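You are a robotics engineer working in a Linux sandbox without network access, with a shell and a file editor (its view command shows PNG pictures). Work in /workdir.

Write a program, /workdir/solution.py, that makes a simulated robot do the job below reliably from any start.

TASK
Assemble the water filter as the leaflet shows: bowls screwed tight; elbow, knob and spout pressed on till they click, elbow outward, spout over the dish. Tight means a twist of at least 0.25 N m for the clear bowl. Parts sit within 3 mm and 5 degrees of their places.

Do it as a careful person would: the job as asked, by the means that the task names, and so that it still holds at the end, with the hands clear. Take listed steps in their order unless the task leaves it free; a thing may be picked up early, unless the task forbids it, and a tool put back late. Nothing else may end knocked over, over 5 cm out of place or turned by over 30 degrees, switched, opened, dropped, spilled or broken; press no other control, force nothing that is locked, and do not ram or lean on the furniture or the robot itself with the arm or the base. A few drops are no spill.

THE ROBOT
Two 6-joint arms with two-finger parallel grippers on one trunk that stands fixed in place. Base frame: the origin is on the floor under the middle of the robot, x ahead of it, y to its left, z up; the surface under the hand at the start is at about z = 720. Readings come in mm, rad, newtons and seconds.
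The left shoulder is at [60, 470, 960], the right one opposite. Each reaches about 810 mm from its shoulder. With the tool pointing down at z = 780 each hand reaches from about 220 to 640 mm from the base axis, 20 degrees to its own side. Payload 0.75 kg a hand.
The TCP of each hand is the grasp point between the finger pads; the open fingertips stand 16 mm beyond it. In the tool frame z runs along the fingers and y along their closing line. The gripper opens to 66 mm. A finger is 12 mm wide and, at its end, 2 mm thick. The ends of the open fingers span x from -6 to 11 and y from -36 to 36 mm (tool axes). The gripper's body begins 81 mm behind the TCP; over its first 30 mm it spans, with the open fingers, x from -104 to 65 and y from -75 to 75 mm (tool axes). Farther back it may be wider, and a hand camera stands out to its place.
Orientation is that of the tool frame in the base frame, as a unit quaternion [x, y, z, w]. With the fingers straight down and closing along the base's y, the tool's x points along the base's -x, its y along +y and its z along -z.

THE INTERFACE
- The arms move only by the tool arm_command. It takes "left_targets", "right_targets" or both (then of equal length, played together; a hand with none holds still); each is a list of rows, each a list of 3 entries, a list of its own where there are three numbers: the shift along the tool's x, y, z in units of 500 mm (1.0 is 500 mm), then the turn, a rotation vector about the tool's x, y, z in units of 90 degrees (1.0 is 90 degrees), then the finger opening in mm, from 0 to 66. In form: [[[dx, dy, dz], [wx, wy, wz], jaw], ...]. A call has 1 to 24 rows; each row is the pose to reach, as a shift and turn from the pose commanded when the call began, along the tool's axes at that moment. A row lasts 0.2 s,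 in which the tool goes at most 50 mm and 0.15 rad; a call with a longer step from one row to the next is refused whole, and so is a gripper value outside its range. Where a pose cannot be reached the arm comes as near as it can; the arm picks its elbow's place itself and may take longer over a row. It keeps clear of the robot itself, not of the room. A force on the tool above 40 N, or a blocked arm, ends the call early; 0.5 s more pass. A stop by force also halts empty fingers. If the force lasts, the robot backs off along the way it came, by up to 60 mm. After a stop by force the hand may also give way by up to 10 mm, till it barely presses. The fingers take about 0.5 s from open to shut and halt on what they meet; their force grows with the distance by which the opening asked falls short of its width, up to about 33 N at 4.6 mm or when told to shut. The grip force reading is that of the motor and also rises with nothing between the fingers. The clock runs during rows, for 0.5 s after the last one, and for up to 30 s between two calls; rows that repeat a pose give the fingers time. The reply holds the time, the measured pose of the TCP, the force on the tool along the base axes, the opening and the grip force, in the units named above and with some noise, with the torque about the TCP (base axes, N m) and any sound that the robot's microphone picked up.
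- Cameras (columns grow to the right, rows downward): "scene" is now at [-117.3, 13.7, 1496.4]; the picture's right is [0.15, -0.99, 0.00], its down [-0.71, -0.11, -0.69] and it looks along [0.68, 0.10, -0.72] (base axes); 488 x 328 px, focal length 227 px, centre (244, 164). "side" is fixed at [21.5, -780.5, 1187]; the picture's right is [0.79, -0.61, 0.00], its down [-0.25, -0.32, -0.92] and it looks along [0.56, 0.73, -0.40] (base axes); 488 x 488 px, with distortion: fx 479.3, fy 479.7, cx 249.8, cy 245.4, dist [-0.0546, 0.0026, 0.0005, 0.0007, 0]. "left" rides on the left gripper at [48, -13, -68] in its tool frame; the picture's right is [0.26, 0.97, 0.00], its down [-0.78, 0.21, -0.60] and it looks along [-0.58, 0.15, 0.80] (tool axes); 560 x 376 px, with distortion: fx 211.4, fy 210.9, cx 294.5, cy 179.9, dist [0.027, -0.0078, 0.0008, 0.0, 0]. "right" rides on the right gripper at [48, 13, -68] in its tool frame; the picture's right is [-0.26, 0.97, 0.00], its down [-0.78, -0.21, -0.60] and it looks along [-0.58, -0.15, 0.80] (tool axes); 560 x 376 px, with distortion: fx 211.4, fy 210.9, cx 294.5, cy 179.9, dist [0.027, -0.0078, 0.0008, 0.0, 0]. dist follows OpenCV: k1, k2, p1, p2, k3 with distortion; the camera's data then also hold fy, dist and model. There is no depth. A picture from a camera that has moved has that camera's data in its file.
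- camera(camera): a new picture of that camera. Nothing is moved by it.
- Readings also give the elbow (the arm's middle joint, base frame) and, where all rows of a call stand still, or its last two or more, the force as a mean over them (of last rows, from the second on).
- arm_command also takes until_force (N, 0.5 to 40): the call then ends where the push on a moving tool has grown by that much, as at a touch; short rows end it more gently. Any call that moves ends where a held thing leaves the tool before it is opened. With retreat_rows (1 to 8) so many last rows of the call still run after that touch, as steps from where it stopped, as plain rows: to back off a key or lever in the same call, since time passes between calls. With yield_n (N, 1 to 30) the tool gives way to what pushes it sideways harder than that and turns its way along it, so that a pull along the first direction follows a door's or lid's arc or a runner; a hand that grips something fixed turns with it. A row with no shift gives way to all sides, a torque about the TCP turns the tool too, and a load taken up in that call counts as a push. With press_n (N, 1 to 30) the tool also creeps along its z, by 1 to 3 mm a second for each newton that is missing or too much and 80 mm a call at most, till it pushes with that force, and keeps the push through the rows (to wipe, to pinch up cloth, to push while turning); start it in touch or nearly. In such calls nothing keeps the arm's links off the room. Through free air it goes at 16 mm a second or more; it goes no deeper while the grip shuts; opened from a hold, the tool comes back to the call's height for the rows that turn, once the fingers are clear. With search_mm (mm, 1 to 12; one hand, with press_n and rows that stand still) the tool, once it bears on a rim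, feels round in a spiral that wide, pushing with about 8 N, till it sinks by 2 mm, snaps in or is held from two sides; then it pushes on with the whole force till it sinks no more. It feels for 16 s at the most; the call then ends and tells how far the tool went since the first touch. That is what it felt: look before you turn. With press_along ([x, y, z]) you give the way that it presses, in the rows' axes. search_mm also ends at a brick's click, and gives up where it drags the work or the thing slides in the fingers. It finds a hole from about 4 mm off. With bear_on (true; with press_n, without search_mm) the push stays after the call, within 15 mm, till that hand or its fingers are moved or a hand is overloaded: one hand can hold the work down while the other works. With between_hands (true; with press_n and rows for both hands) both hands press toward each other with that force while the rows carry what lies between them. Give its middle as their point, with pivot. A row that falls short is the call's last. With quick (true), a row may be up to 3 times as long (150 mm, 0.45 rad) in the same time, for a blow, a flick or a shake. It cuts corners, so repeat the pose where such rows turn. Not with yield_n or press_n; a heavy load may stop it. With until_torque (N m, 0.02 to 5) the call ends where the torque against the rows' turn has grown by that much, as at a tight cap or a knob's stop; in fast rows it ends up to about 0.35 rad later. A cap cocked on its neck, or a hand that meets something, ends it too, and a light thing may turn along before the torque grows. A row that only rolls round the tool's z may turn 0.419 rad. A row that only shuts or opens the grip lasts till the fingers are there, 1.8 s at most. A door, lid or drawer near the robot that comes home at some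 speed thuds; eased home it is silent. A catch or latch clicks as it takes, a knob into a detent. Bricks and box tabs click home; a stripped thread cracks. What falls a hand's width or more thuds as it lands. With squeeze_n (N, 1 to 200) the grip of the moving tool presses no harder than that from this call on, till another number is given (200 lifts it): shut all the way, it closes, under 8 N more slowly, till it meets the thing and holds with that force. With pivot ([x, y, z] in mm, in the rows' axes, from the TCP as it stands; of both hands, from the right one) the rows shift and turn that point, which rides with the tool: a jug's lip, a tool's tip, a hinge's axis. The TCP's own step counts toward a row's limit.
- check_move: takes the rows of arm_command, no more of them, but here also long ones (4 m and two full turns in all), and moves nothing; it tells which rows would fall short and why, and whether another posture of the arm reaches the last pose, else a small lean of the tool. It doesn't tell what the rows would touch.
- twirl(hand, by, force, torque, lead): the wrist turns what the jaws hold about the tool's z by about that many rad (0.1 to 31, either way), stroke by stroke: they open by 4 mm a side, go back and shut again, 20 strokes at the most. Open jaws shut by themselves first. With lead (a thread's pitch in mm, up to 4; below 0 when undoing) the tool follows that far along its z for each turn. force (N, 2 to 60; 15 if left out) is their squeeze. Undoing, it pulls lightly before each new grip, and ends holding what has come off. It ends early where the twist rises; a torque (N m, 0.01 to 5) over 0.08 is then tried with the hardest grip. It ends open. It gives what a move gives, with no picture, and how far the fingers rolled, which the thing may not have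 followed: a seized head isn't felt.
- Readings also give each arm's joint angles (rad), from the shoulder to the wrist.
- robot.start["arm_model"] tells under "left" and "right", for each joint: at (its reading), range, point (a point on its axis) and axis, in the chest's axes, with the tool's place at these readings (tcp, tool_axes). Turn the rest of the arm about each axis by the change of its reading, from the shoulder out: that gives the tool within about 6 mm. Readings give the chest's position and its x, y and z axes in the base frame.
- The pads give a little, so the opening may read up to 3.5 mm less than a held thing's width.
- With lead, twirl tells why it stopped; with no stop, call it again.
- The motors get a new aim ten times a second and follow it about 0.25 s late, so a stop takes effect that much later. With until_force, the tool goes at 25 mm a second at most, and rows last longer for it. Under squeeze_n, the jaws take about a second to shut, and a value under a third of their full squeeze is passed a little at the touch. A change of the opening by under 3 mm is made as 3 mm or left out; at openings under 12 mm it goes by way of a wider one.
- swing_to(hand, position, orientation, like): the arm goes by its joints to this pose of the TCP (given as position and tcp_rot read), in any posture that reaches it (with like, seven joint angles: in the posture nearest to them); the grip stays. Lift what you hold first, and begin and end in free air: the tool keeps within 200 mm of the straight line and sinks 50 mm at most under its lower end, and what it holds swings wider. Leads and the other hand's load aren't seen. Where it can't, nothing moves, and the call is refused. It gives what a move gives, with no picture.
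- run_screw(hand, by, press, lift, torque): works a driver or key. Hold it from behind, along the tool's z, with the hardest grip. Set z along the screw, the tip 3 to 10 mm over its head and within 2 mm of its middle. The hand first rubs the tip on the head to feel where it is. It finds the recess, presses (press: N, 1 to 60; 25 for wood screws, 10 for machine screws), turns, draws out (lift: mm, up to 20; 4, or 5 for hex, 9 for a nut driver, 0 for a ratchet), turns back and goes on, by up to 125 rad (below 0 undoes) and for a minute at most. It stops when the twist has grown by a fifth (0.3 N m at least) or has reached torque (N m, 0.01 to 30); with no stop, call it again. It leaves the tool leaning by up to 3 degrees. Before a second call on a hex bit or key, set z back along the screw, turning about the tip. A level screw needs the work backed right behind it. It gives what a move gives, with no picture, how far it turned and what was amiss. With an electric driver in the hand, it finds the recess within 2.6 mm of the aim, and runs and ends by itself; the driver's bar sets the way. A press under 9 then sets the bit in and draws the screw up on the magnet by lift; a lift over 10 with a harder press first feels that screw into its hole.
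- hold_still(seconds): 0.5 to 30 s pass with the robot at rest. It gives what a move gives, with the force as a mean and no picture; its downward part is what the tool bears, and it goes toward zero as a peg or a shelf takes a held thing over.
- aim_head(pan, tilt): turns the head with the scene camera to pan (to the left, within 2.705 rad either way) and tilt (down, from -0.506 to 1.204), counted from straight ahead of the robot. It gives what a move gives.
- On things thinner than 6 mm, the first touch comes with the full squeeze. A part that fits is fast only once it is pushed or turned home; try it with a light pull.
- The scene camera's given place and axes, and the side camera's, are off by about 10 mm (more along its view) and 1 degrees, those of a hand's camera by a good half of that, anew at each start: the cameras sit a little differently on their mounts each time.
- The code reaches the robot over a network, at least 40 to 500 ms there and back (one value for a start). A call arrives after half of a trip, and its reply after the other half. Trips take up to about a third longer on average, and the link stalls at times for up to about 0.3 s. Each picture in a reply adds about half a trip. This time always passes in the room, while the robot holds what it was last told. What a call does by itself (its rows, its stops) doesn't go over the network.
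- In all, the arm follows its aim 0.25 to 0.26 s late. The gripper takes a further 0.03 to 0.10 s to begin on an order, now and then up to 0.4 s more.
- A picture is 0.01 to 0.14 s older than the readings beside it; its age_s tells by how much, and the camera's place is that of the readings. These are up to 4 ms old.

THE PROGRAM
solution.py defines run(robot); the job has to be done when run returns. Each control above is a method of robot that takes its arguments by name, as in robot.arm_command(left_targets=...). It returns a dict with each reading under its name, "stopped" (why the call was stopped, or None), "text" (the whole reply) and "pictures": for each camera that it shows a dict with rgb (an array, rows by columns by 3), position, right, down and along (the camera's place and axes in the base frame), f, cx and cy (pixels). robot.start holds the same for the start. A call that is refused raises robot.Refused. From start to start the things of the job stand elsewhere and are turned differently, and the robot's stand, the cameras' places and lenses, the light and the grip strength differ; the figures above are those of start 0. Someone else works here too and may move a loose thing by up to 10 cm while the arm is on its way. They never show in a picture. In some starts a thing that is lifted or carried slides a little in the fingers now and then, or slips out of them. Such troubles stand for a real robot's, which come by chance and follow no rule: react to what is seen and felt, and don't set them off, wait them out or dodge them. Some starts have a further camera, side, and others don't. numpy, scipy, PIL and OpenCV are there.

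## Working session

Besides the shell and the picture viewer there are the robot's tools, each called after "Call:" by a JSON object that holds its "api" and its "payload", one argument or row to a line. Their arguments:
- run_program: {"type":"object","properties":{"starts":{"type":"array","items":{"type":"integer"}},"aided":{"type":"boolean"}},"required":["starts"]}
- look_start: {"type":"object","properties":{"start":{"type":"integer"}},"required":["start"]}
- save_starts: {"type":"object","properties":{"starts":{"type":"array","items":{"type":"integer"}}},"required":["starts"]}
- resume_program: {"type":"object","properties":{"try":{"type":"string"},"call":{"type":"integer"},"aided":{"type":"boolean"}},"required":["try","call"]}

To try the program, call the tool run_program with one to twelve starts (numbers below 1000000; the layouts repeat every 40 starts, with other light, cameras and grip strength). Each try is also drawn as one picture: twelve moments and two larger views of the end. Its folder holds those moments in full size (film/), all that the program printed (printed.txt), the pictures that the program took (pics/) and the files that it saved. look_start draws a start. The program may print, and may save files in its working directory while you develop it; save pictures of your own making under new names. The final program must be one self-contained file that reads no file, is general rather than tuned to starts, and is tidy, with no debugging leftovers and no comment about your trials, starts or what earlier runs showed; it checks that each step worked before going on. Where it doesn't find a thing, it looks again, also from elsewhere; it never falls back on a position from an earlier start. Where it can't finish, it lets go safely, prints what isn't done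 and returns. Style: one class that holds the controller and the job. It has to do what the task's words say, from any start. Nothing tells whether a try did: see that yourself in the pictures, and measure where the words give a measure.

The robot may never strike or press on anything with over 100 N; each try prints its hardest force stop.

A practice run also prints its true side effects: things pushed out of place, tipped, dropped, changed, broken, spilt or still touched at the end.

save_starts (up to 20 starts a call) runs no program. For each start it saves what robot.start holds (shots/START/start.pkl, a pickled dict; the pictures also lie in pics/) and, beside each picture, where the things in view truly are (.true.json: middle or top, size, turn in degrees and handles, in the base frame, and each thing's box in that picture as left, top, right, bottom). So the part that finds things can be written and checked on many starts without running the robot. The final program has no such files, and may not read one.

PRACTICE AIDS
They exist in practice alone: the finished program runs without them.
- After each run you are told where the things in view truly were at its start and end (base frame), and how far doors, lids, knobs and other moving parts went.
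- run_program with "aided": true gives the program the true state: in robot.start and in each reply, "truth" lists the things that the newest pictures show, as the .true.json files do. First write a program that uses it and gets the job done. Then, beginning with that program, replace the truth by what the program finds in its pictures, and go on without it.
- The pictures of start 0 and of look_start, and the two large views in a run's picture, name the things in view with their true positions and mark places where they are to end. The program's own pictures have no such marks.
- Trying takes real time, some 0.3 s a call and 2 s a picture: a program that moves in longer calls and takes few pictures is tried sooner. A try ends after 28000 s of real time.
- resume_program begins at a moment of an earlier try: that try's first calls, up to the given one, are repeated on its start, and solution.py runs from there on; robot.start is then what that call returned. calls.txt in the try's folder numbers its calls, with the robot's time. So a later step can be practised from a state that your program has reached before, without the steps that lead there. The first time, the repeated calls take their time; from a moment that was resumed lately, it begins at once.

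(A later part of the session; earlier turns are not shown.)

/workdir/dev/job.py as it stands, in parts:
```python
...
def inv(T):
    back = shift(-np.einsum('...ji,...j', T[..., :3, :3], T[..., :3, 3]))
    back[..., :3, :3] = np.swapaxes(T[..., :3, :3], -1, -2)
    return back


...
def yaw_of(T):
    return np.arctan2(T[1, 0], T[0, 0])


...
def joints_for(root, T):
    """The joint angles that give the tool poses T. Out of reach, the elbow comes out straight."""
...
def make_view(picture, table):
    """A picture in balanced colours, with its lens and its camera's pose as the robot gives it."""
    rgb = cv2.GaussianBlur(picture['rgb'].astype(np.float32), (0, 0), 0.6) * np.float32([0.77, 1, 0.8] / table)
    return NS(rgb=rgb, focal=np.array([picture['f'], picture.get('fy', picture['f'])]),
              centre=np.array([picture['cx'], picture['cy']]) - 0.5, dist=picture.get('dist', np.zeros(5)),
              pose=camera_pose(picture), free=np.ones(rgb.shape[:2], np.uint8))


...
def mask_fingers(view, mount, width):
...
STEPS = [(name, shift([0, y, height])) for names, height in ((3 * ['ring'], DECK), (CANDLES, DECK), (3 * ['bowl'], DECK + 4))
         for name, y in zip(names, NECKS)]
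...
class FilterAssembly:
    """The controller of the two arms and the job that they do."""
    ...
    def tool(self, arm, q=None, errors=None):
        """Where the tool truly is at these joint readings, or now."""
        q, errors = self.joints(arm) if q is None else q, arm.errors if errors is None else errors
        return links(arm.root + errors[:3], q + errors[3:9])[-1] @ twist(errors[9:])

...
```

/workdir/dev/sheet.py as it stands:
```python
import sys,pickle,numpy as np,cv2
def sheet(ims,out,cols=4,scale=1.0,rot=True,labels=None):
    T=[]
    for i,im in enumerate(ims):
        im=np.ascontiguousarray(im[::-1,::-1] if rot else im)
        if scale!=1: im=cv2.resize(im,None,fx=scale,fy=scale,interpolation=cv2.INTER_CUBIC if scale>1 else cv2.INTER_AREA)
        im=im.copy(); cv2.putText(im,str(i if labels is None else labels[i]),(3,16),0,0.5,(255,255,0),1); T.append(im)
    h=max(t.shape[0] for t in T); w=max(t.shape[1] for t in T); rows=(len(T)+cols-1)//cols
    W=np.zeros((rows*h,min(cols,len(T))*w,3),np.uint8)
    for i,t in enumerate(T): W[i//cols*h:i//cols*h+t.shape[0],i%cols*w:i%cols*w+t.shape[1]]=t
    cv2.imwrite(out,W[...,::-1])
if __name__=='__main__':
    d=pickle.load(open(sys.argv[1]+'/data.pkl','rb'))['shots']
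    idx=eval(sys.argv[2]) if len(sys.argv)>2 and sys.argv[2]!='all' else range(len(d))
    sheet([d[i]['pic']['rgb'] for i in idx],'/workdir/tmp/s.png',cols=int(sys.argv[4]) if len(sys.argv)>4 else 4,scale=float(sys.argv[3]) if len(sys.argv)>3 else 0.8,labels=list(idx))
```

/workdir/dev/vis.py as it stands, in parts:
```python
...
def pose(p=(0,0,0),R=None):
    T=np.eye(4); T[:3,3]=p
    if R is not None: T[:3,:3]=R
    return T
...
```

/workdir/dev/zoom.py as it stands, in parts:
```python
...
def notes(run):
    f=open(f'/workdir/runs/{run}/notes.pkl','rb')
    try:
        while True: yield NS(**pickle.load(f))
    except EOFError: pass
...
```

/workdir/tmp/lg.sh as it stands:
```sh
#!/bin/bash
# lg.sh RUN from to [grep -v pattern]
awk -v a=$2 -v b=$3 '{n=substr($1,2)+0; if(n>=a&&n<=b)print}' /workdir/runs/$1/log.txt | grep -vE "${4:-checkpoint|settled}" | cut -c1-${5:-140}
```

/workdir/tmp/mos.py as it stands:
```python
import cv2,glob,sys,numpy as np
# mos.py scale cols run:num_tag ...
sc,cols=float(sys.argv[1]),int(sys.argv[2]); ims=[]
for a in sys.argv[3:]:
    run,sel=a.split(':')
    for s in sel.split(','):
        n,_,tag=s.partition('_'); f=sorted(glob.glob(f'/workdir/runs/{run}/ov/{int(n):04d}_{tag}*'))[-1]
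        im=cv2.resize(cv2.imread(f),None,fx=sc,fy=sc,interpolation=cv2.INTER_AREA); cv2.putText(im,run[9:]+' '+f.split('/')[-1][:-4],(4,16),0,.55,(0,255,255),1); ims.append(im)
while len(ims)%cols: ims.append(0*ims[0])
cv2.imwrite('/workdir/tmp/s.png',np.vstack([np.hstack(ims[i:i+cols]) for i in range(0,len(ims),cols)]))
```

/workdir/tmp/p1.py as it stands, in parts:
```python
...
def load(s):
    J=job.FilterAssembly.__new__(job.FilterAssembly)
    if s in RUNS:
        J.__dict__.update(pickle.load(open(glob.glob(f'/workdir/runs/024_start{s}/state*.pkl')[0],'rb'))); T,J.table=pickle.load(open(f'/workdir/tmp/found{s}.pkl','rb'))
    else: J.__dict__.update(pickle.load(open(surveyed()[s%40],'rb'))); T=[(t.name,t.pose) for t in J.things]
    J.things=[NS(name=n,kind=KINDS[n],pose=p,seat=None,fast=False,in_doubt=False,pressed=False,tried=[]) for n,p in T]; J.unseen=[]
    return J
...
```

```bash
cd /workdir
for r in 041_start203 039_start182; do sed -n '/checkpoint step 13/,$p' runs/$r/log.txt | grep -v "settled\|push\|close" | cut -c1-130 | tail -22; echo; done; for r in runs/039_start* runs/041_start*; do echo -n "${r:9} "; grep "truth.*spout" $r/log.txt | sed 's/.*\] \(-[0-9.]*\) spout/\1/' | tr '\n' ' '; grep "inspect spout" $r/log.txt | tail -1 | cut -d' ' -f4-; done
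```

```text
#748 held spout 0.74 49 [0.10 0.15 -0.02 0.58 0.09 0.01] [20.6]
#755 move spout right 2.23 38.50 54.00 20 True
#765 gripped [20.6] [30.8]
#767 held spout 0.86 64 [-0.08 -0.12 -0.92 -1.01 -0.04 -0.00] [20.6]
#770 held spout 0.74 55 [-0.11 1.22 -0.20 -0.51 -0.21 0.04] [20.6]
#770 base 0.81 26 [-0.35 -0.07 0.24 0.03 -0.03 0.10]
#774 lowered spout [1.14 -1.35 12.6 -0.41 0.01 -0.19] [-3.0 -2.00 5.7] None
#775 lowered spout [0.39 0.92 -0.82 -0.58 -0.35 0.11] [-1.50 -0.60 0.40] stopped in row 7 (right hand): it sank and bears again, o
#776 lowered spout [-0.11 0.84 -1.79 -0.86 -0.37 0.07] [-6.6 -3.9 6.4] None
#780 weak base 23 0.87
#780 inspect spout 0.83 95 [-1.21 0.83 0.27 0.41 0.37 -42.0]
#786 base 0.99 176 [-0.08 -0.50 0.88 -0.11 -0.08 -0.10]
#786 inspect spout 0.60 300 [-0.18 -0.46 -1.52 0.58 0.14 -20.3]
#786 turn right 0.23 [-20.4 0.00] 0.71 True
#795 gripped [8.7] [30.7]
#797 held spout 0.44 54 [1.69 1.68 0.28 0.71 -0.70 0.12] [8.7]
#797 base 0.77 54 [0.08 0.48 0.15 -0.00 -0.00 0.10]
#799 lowered spout [-0.95 2.32 0.45 0.59 0.08 0.40] [0.30 1.20 0.70]
#807 base 0.97 64 [0.23 -0.10 0.61 -0.04 -0.00 -0.00]
#807 inspect spout 0.68 76 [-0.09 -0.35 0.02 0.63 -0.04 2.16]
#807 truth base [412.0, -46.0] -89.0 spout[7, -145, 107] y-99 t0
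#807 checkpoint step 14

#727 checkpoint step 13
#727 move spout right 1.64 1.64 39.27 54.00 20 True
#733 gripped [20.7] [28.4]
#735 held spout 0.81 67 [-0.09 0.41 0.48 -0.29 -0.33 -0.04] [20.7]
#738 held spout 0.78 67 [-0.11 1.22 0.02 -1.01 -0.08 -0.04] [20.7]
#738 base 0.77 24 [-0.72 0.66 -0.06 0.14 -0.13 0.13]
#744 lowered spout [-0.29 -0.36 14.6 0.18 -0.19 0.08] [-3.4 -2.90 5.1] None
#745 lowered spout [-2.15 3.5 0.22 -0.63 -0.39 0.88] [0.00 0.80 1.10] stopped in row 7 (right hand): it sank and bears again, or i
#746 lowered spout [-2.70 2.75 -0.41 -0.48 -0.22 0.79] [-4.4 -4.0 6.3] None
#750 weak base 17 0.76
#750 inspect spout 0.77 88 [-0.77 0.40 -0.35 0.41 -0.38 -28.3]
#757 base 0.99 171 [0.43 -1.29 0.70 -0.03 0.01 0.00]
#757 inspect spout 0.59 268 [-0.21 -0.49 -2.16 0.91 0.02 -43.2]
#757 turn right 0.36 [-43.5 0.00] 0.90 True
#764 gripped [8.6] [28.6]
#766 held spout 0.55 63 [-2.31 -0.67 0.18 -0.30 0.82 0.17] [8.6]
#766 base 1.00 81 [0.12 1.42 0.41 -0.08 -0.02 -0.01]
#769 lowered spout [-5.1 2.00 -1.36 0.23 0.55 0.46] [0.10 -1.50 6.9]
#776 base 0.98 41 [0.10 -0.51 0.12 0.00 0.00 -0.07]
#776 inspect spout 0.44 58 [0.09 0.12 -0.23 -0.63 0.41 -1.96]
#776 truth base [358.0, 61.0] -88.0 spout[18, -149, 107] y-81 t0
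#776 checkpoint step 14

start155 -93.0[15, -147, 107] y-93 t0 0.63 78 [0.16 0.00 -0.04 -0.10 0.89 0.17]
start156 -88.0[13, -147, 107] y-90 t0 0.49 46 [0.11 0.00 -1.12 0.11 0.63 -0.54]
start157 -90.0[14, -147, 107] y-91 t0 0.66 57 [0.12 0.01 -1.38 -0.30 0.73 -1.11]
start159 -90.0[14, -147, 107] y-91 t0 0.67 93 [0.10 -0.01 0.13 -0.41 0.62 -1.17]
start180 -92.0[13, -148, 107] y-93 t0 0.57 67 [0.07 -0.03 -0.71 -0.20 0.60 -1.17]
start182 -88.0[18, -149, 107] y-81 t0 0.44 58 [0.09 0.12 -0.23 -0.63 0.41 -1.96]
start183 start184 -89.0[12, -147, 107] y-90 t0 0.63 61 [0.16 -0.09 0.78 0.00 0.73 -0.11]
start185 -90.0[14, -147, 107] y-91 t0 0.64 63 [0.17 0.03 -1.25 0.05 0.82 -1.76]
start186 -91.0[14, -147, 107] y-91 t0 0.59 55 [0.13 0.04 -1.22 -0.34 1.18 -1.49]
start1005 -91.0[14, -147, 107] y-92 t0 0.68 59 [0.07 -0.07 -0.84 0.01 0.42 -1.61]
start1006 -90.0[14, -147, 107] y-90 t0 0.67 83 [0.26 -0.02 -0.38 -0.02 1.24 0.02]
start1007 -90.0[12, -147, 107] y-92 t0 0.56 52 [0.18 0.03 -0.75 -0.20 0.94 -2.02]
start1008 start1009 -91.0[15, -147, 107] y-91 t0 0.44 50 [0.15 0.11 -0.69 -0.39 0.48 -0.22]
start200 -90.0[14, -147, 107] y-92 t0 0.47 56 [0.07 0.04 1.23 0.11 -0.06 -1.93]
start201 -90.0[15, -147, 107] y-90 t0 0.58 72 [0.13 0.09 -0.63 -0.72 0.64 -0.02]
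start202 start203 -89.0[7, -145, 107] y-99 t0 0.68 76 [-0.09 -0.35 0.02 0.63 -0.04 2.16]
start204 -90.0[15, -147, 107] y-90 t0 0.54 63 [0.21 -0.04 0.96 0.22 0.75 0.49]
```

```bash
cd /workdir; python3 tmp/mos.py 0.5 3 041_start203:780_inspect,786_inspect,797_held,807_inspect 039_start182:757_inspect,776_inspect; ls runs/041_start203/ov | tail -12 | tr '\n' ' '; cat dev/show.py | sed -n 4,40p
```

```text
0767_held.jpg 0770_base.jpg 0770_held.jpg 0780_inspect.jpg 0786_base.jpg 0786_inspect.jpg 0788_close.jpg 0790_close.jpg 0797_base.jpg 0797_held.jpg 0807_base.jpg 0807_inspect.jpg def draw(V,fits=(),scale=2,box=None,k=0,mask=False):
    "fits: fit results (k = index of this view in the fit) or (form, pose)"
    rgb=V.rgb*110
    if mask: rgb=rgb+(V.free==0)[...,None]*np.array([60,0,0])
    im=cv2.resize(np.clip(rgb,0,255).astype(np.uint8),None,fx=scale,fy=scale,interpolation=cv2.INTER_CUBIC); allp=[]
    for F in fits:
        if isinstance(F,tuple): T=inv(V.pose)@F[1]; E=find_edges(V,F[0],T,2)
        else: T=inv(V.pose)@F.pose; E=F.edges[k]
        if not len(E.points): continue
        uv=project(V,carry(T,E.points)); r=dot(E.normal,E.at-uv); allp.append(uv)
        for p,w,e in zip(uv,E.weight,r):
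            cv2.circle(im,tuple(((p+0.5)*scale*16-8).astype(int)),8 if scale<3 else 16,(255,255,0) if w>0 and abs(e)<1.2 else (255,0,255),-1,cv2.LINE_AA,4)
    if box is not None:
        if len(box)==2: c=(allp[0].min(0)+allp[0].max(0))/2 if allp else V.centre; box=(c[0]-box[0]/2,c[1]-box[1]/2,*box)
        x,y,w,h=box; x=int(np.clip(x,0,V.rgb.shape[1]-w)); y=int(np.clip(y,0,V.rgb.shape[0]-h)); im=im[int(y*scale):int((y+h)*scale),int(x*scale):int((x+w)*scale)]
    return im
def ortho(v,o,eu,ev,ur,vr,k=2,g=20,frame_=None):
    "plane o+u*eu+v*ev; k px per mm; grid g"
    U,W=np.meshgrid(np.arange(ur[0],ur[1],np.sign(ur[1]-ur[0])/k),np.arange(vr[0],vr[1],np.sign(vr[1]-vr[0])/k)); P=np.asarray(o,float)+U[...,None]*eu+W[...,None]*ev
    Q=carry(inv(v.pose),P); im=(np.clip(sample(v.rgb,project(v,Q))/1.8,0,1)**0.7*255*(Q[...,2:]>5)).astype(np.uint8); l=im.copy()
    for u in range(int(min(ur))//g*g+g,int(max(ur)),g): x=int(abs(u-ur[0])*k); cv2.line(l,(x,0),(x,9999),(255,255,0),1); cv2.putText(im,str(u),(x-10,im.shape[0]-4),0,0.33,(255,255,0))
    for w in range(int(min(vr))//g*g+g,int(max(vr)),g): y=int(abs(w-vr[0])*k); cv2.line(l,(0,y),(9999,y),(255,255,0),1); cv2.putText(im,str(w),(0,y-2),0,0.33,(255,255,0))
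    return cv2.addWeighted(im,0.75,l,0.25,0)
```

View /workdir/tmp/s.png

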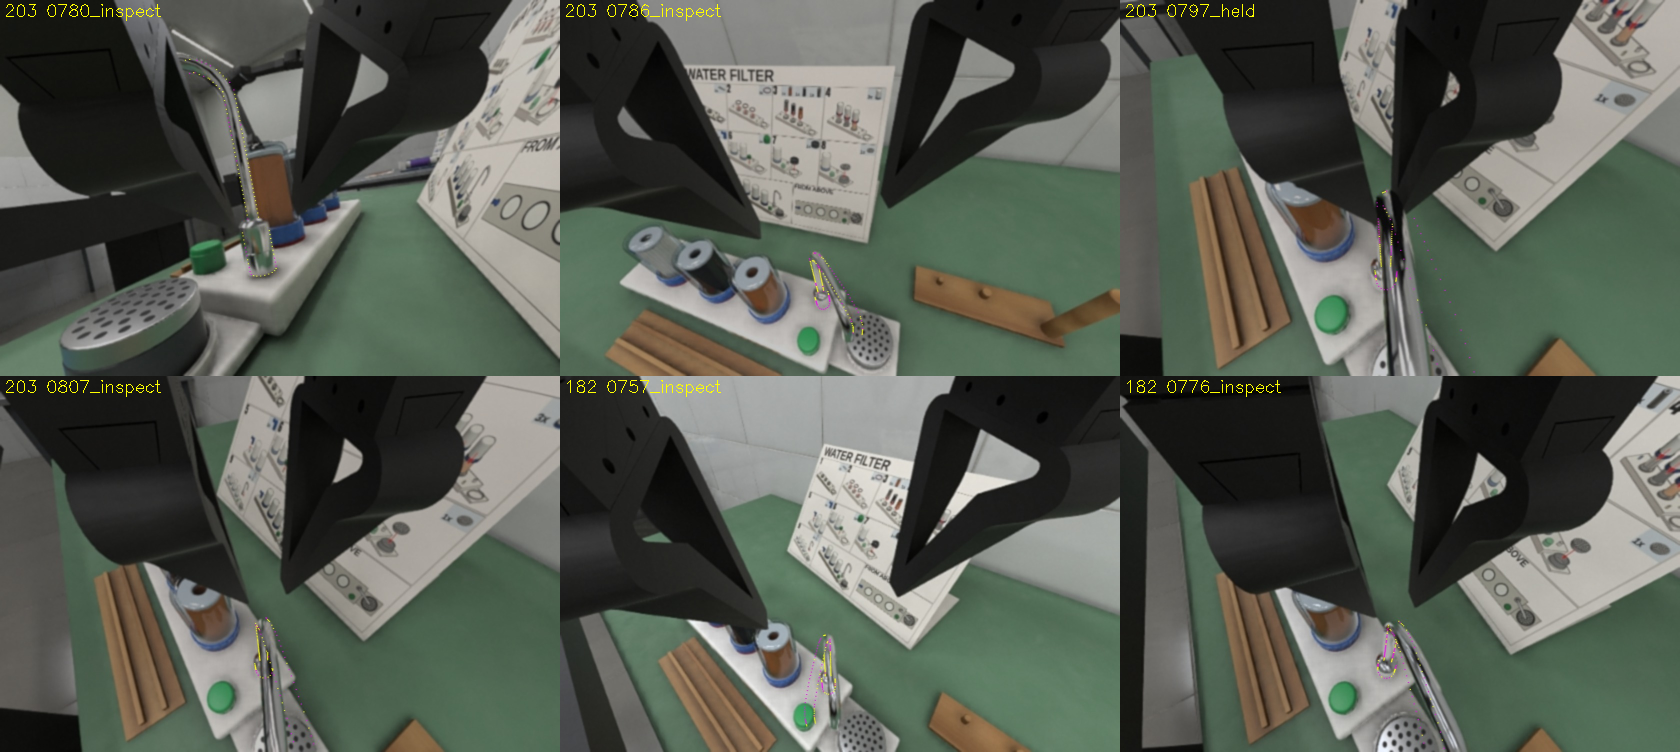

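```bash
cd /workdir; sh tmp/lg.sh 041_start203 786 807 "push" 130; sh tmp/lg.sh 039_start182 757 776 "push" 130; python3 tmp/mos.py 0.5 3 041_start203:788,790,797_held 039_start182:759,761,766_held; python3 - <<'EOF'
import pickle
for run,a in (('041_start203',775),('039_start182',745)):
    f=open(f'/workdir/runs/{run}/notes.pkl','rb')
    while True:
        try: d=pickle.load(f)
        except EOFError: break
        if d['n']>a and d['words'][0]!='base': print(d['n'],d['words'][0],[(t['yaw'],t['tilt'],t['centre']) for t in d['truth'] if 'spout' in t['name']])
EOF
```

```text
#786 base 0.99 176 [-0.08 -0.50 0.88 -0.11 -0.08 -0.10]
#786 inspect spout 0.60 300 [-0.18 -0.46 -1.52 0.58 0.14 -20.3]
#786 turn right 0.23 [-20.4 0.00] 0.71 True
#788 close spout 0.64 79 [0.01 0.07 -0.01 0.03 0.02 2.39]
#790 close spout 0.57 73 [-0.21 -0.11 0.10 -0.11 -0.14 0.01]
#794 settled 3 [0.46 -0.60 2.61 -0.11 0.43 0.15]
#795 gripped [8.7] [30.7]
#797 held spout 0.44 54 [1.69 1.68 0.28 0.71 -0.70 0.12] [8.7]
#797 base 0.77 54 [0.08 0.48 0.15 -0.00 -0.00 0.10]
#798 settled 1 [-0.48 0.46 -0.73 0.46 0.12 -0.39]
#799 lowered spout [-0.95 2.32 0.45 0.59 0.08 0.40] [0.30 1.20 0.70]
#807 base 0.97 64 [0.23 -0.10 0.61 -0.04 -0.00 -0.00]
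#807 inspect spout 0.68 76 [-0.09 -0.35 0.02 0.63 -0.04 2.16]
#807 truth base [412.0, -46.0] -89.0 spout[7, -145, 107] y-99 t0
#807 checkpoint step 14
#757 base 0.99 171 [0.43 -1.29 0.70 -0.03 0.01 0.00]
#757 inspect spout 0.59 268 [-0.21 -0.49 -2.16 0.91 0.02 -43.2]
#757 turn right 0.36 [-43.5 0.00] 0.90 True
#759 close spout 0.58 72 [0.24 -0.29 -0.06 0.34 0.24 3.3]
#761 close spout 0.60 76 [0.45 -0.12 -0.09 -0.03 0.43 0.42]
#763 settled 1 [0.37 0.58 3.0 0.25 -0.04 -0.19]
#764 gripped [8.6] [28.6]
#766 held spout 0.55 63 [-2.31 -0.67 0.18 -0.30 0.82 0.17] [8.6]
#766 base 1.00 81 [0.12 1.42 0.41 -0.08 -0.02 -0.01]
#768 settled 2 [-0.43 -0.23 0.44 -0.21 -0.10 -0.37]
#769 lowered spout [-5.1 2.00 -1.36 0.23 0.55 0.46] [0.10 -1.50 6.9]
#776 base 0.98 41 [0.10 -0.51 0.12 0.00 0.00 -0.07]
#776 inspect spout 0.44 58 [0.09 0.12 -0.23 -0.63 0.41 -1.96]
#776 truth base [358.0, 61.0] -88.0 spout[18, -149, 107] y-81 t0
#776 checkpoint step 14
780 inspect [(-118.0, 0, [413.0, -184.0, 828.0])]
786 inspect [(-118.0, 0, [413.0, -184.0, 828.0])]
788 close [(-118.0, 0, [413.0, -184.0, 828.0])]
790 close [(-118.0, 0, [413.0, -184.0, 828.0])]
797 held [(-100.0, 1, [422.0, -189.0, 834.0])]
807 inspect [(-99.0, 0, [422.0, -191.0, 827.0])]
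750 inspect [(-117.0, 0, [362.0, -77.0, 828.0])]
757 inspect [(-117.0, 0, [362.0, -77.0, 828.0])]
759 close [(-117.0, 0, [362.0, -77.0, 828.0])]
761 close [(-117.0, 0, [362.0, -77.0, 828.0])]
766 held [(-80.0, 1, [382.0, -86.0, 831.0])]
776 inspect [(-81.0, 0, [381.0, -87.0, 827.0])]
```

View /workdir/tmp/s.png

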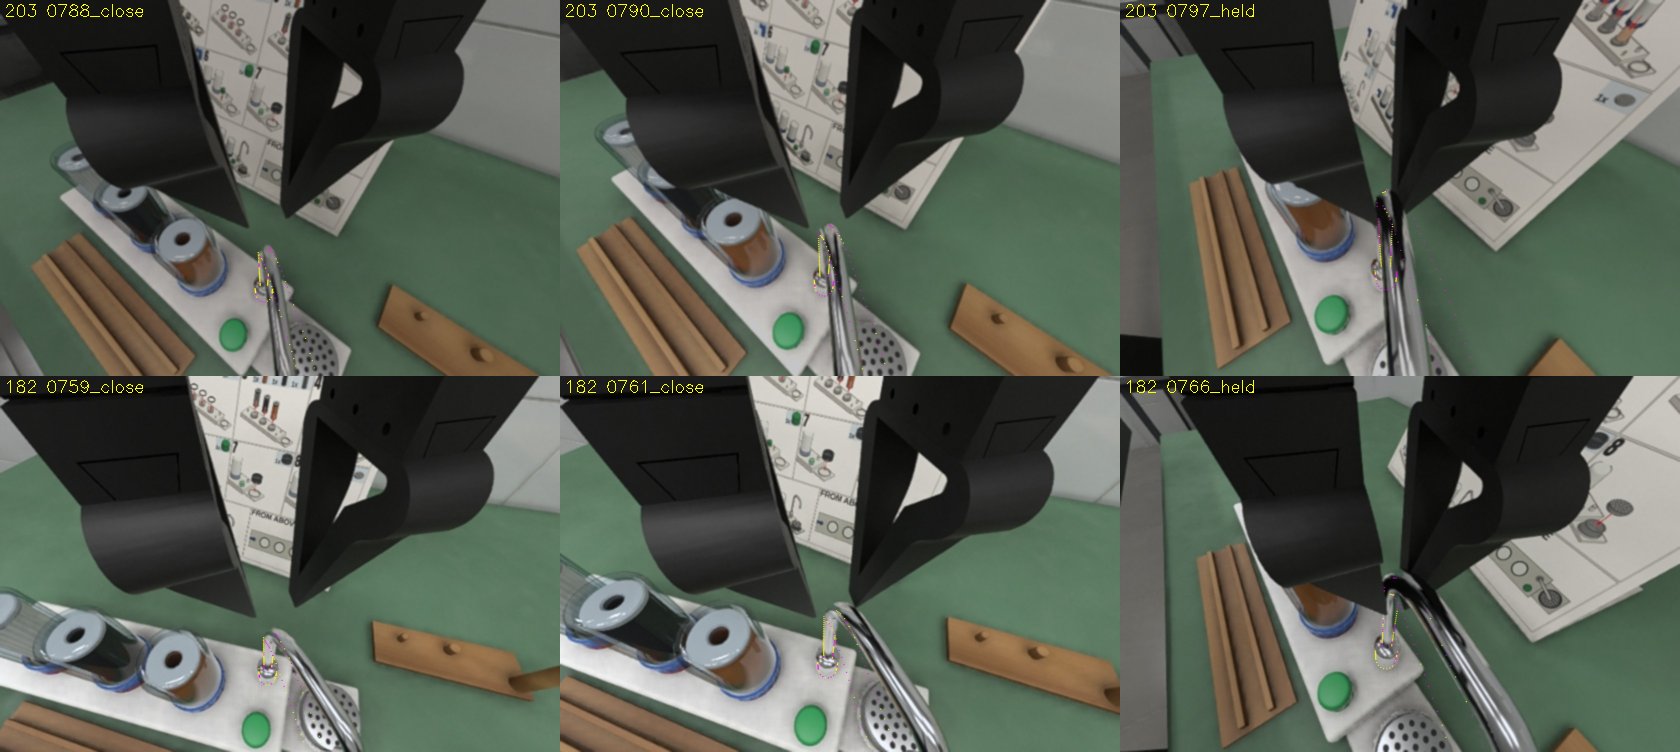

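```bash
cd /workdir; cat runs/041_start203/pics/786_right.json | head -c 600; echo; cat > tmp/y0.py <<'EOF'
import sys,glob,json; sys.path.insert(0,'/workdir/dev')
from harness import *
out=[]
for run in sorted(glob.glob('/workdir/runs/03[349]_start*')+glob.glob('/workdir/runs/041_start*')):
    if not os.path.exists(run+'/notes.pkl'): continue
    f=open(run+'/notes.pkl','rb'); N=[]
    while True:
        try: d=pickle.load(f)
        except EOFError: break
        N.append(d)
    st=sorted(glob.glob(run+'/state*.pkl'),key=lambda p:int(p.split('state')[-1][:-4]))
    if not st: continue
    J=job.FilterAssembly.__new__(job.FilterAssembly); J.__dict__.update(pickle.load(open(st[-1],'rb')))
    for i,d in enumerate(N):
        if d['words'][0] in('inspect','close','held') and d['words'][1]=='spout':
            sp=[t for t in d['truth'] if 'spout' in t['name']]
            if not sp or sp[0]['centre'][2]<825 or sp[0]['centre'][2]>836 or sp[0]['tilt']>4: continue
            if d['words'][0]=='held' and d['width']>12: continue
            arm=J.arms[d['arm']=='right']; prev=max(e['n'] for e in N[:i] if e['n']<d['n'])
            pics=[p for p in sorted(glob.glob(run+f'/pics/*_{arm.name}.png')) if prev<int(os.path.basename(p).split('_')[0])<=d['n']]
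            if d['words'][0]!='inspect': pics=pics[-1:]
            views=[]
            for p in pics[-3:]:
                c=json.load(open(p[:-3]+'json')); c['rgb']=cv2.imread(p)[...,::-1]
                V=make_view(c,d['table']); q=joints_for(arm.root,V.pose@inv(arm.given_mount)); V.tool=J.tool(arm,q); V.pose=V.tool@arm.mount
                mask_fingers(V,arm.mount,66 if len(pics)>1 else d['width']); V.rgb=V.rgb.astype(np.float16); views.append(V)
            true=(sp[0]['yaw']+90-np.degrees(yaw_of(d['base']))+180)%360-180
            out.append(NS(run=run[14:],n=d['n'],tag=d['words'][0],views=views,seat=d['base']@STEPS[13][1],fit=d['fit'],true=true,things=d['things'],base=d['base'],before=dict(d['things'])['spout']))
pickle.dump(out,open('/workdir/tmp/yaw.pkl','wb'))
for tag in('inspect1','inspect3','close1','held1'):
    print(tag,[int(round((np.degrees(yaw_of(inv(o.seat)@o.fit))-o.true+180)%360-180)) for o in out if o.tag+str(len(o.views))==tag])
print([int(round((np.degrees(yaw_of(inv(o.seat)@o.before))-o.true+180)%360-180)) for o in out if o.tag+str(len(o.views))=='inspect3'])
EOF
python3 tmp/y0.py; ls -la tmp/yaw.pkl
```

```text
inspect1 [0, 0, -2, -2, 0, -1, 1, 2, 0, -1]
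inspect3 [-6, 3, 2, -10, -5, -28, -1, -9, 1, 2, 0, 18, 1, -8, 2, 0, -8, 0, 0, -9, 0, 0, -1, -24, -2, 4, -3, -1, 1, 1, -1, -4, -22, -2, -14, 2]
close1 [2, 2, 1, 1, 3, 3, 2, -4, -4, 0, 2, 1, 1, 2, 1, 1, 0, 2, 0, 2, 2, 1, -1, -2, -1, 0]
held1 [1, -1, 0, 0, 0, 1, 0, 0, 1, -8, -1, 0, -1, 0, 1, -1, 0, 1, 0, 10]
[2, 4, 1, -2, -4, -4, -1, -2, 0, 1, 1, -2, 0, 0, 2, -2, -1, 2, -1, -7, 0, 0, 1, -1, 0, -1, -4, -4, 1, -2, 2, -4, -6, -3, -1, 1]
-rw-r--r-- 1 agent agent 324978625 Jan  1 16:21 tmp/yaw.pklcat: runs/041_start203/pics/786_right.json: No such file or directory
```

```bash
cd /workdir && wc -l dev/src/*.py && ls tmp | head -100
```

```text
   162 dev/src/a_geo.py
   310 dev/src/b_vis.py
   234 dev/src/c_models.py
   327 dev/src/d_robot.py
    96 dev/src/e_find.py
   275 dev/src/f_plan.py
   411 dev/src/g_handle.py
  1815 total
a.png
a.py
b.png
b1.py
b2.py
basefits.pkl
c.png
c2.py
cl.py
cov.py
crops.py
drop_stub.py
e1.py
e2.py
e3.py
e4.py
e7a.py
e7b.py
e7c.py
e7d.py
e80.py
e81.py
e9a.py
e9b.py
e9c.py
e9d.py
ed.py
f1.py
f2.py
f3.py
final.py
found40.pkl
found43.pkl
found44.pkl
found49.pkl
found50.pkl
found55.pkl
found58.pkl
found59.pkl
found61.pkl
found69.pkl
found71.pkl
found78.pkl
h1.py
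h2.py
i1.py
k1.py
lg.sh
m1.py
mos.py
p1.py
p2.py
p3.py
p4.py
p5.py
probe.pkl
q1.py
q2.py
q3.py
s.png
s1.png
sides0.png
sides1.png
sp1.py
sp2.py
sp3.py
spouts.pkl
truth.py
v1.py
whole_stub.py
y0.py
yaw.pkl
z.py
```

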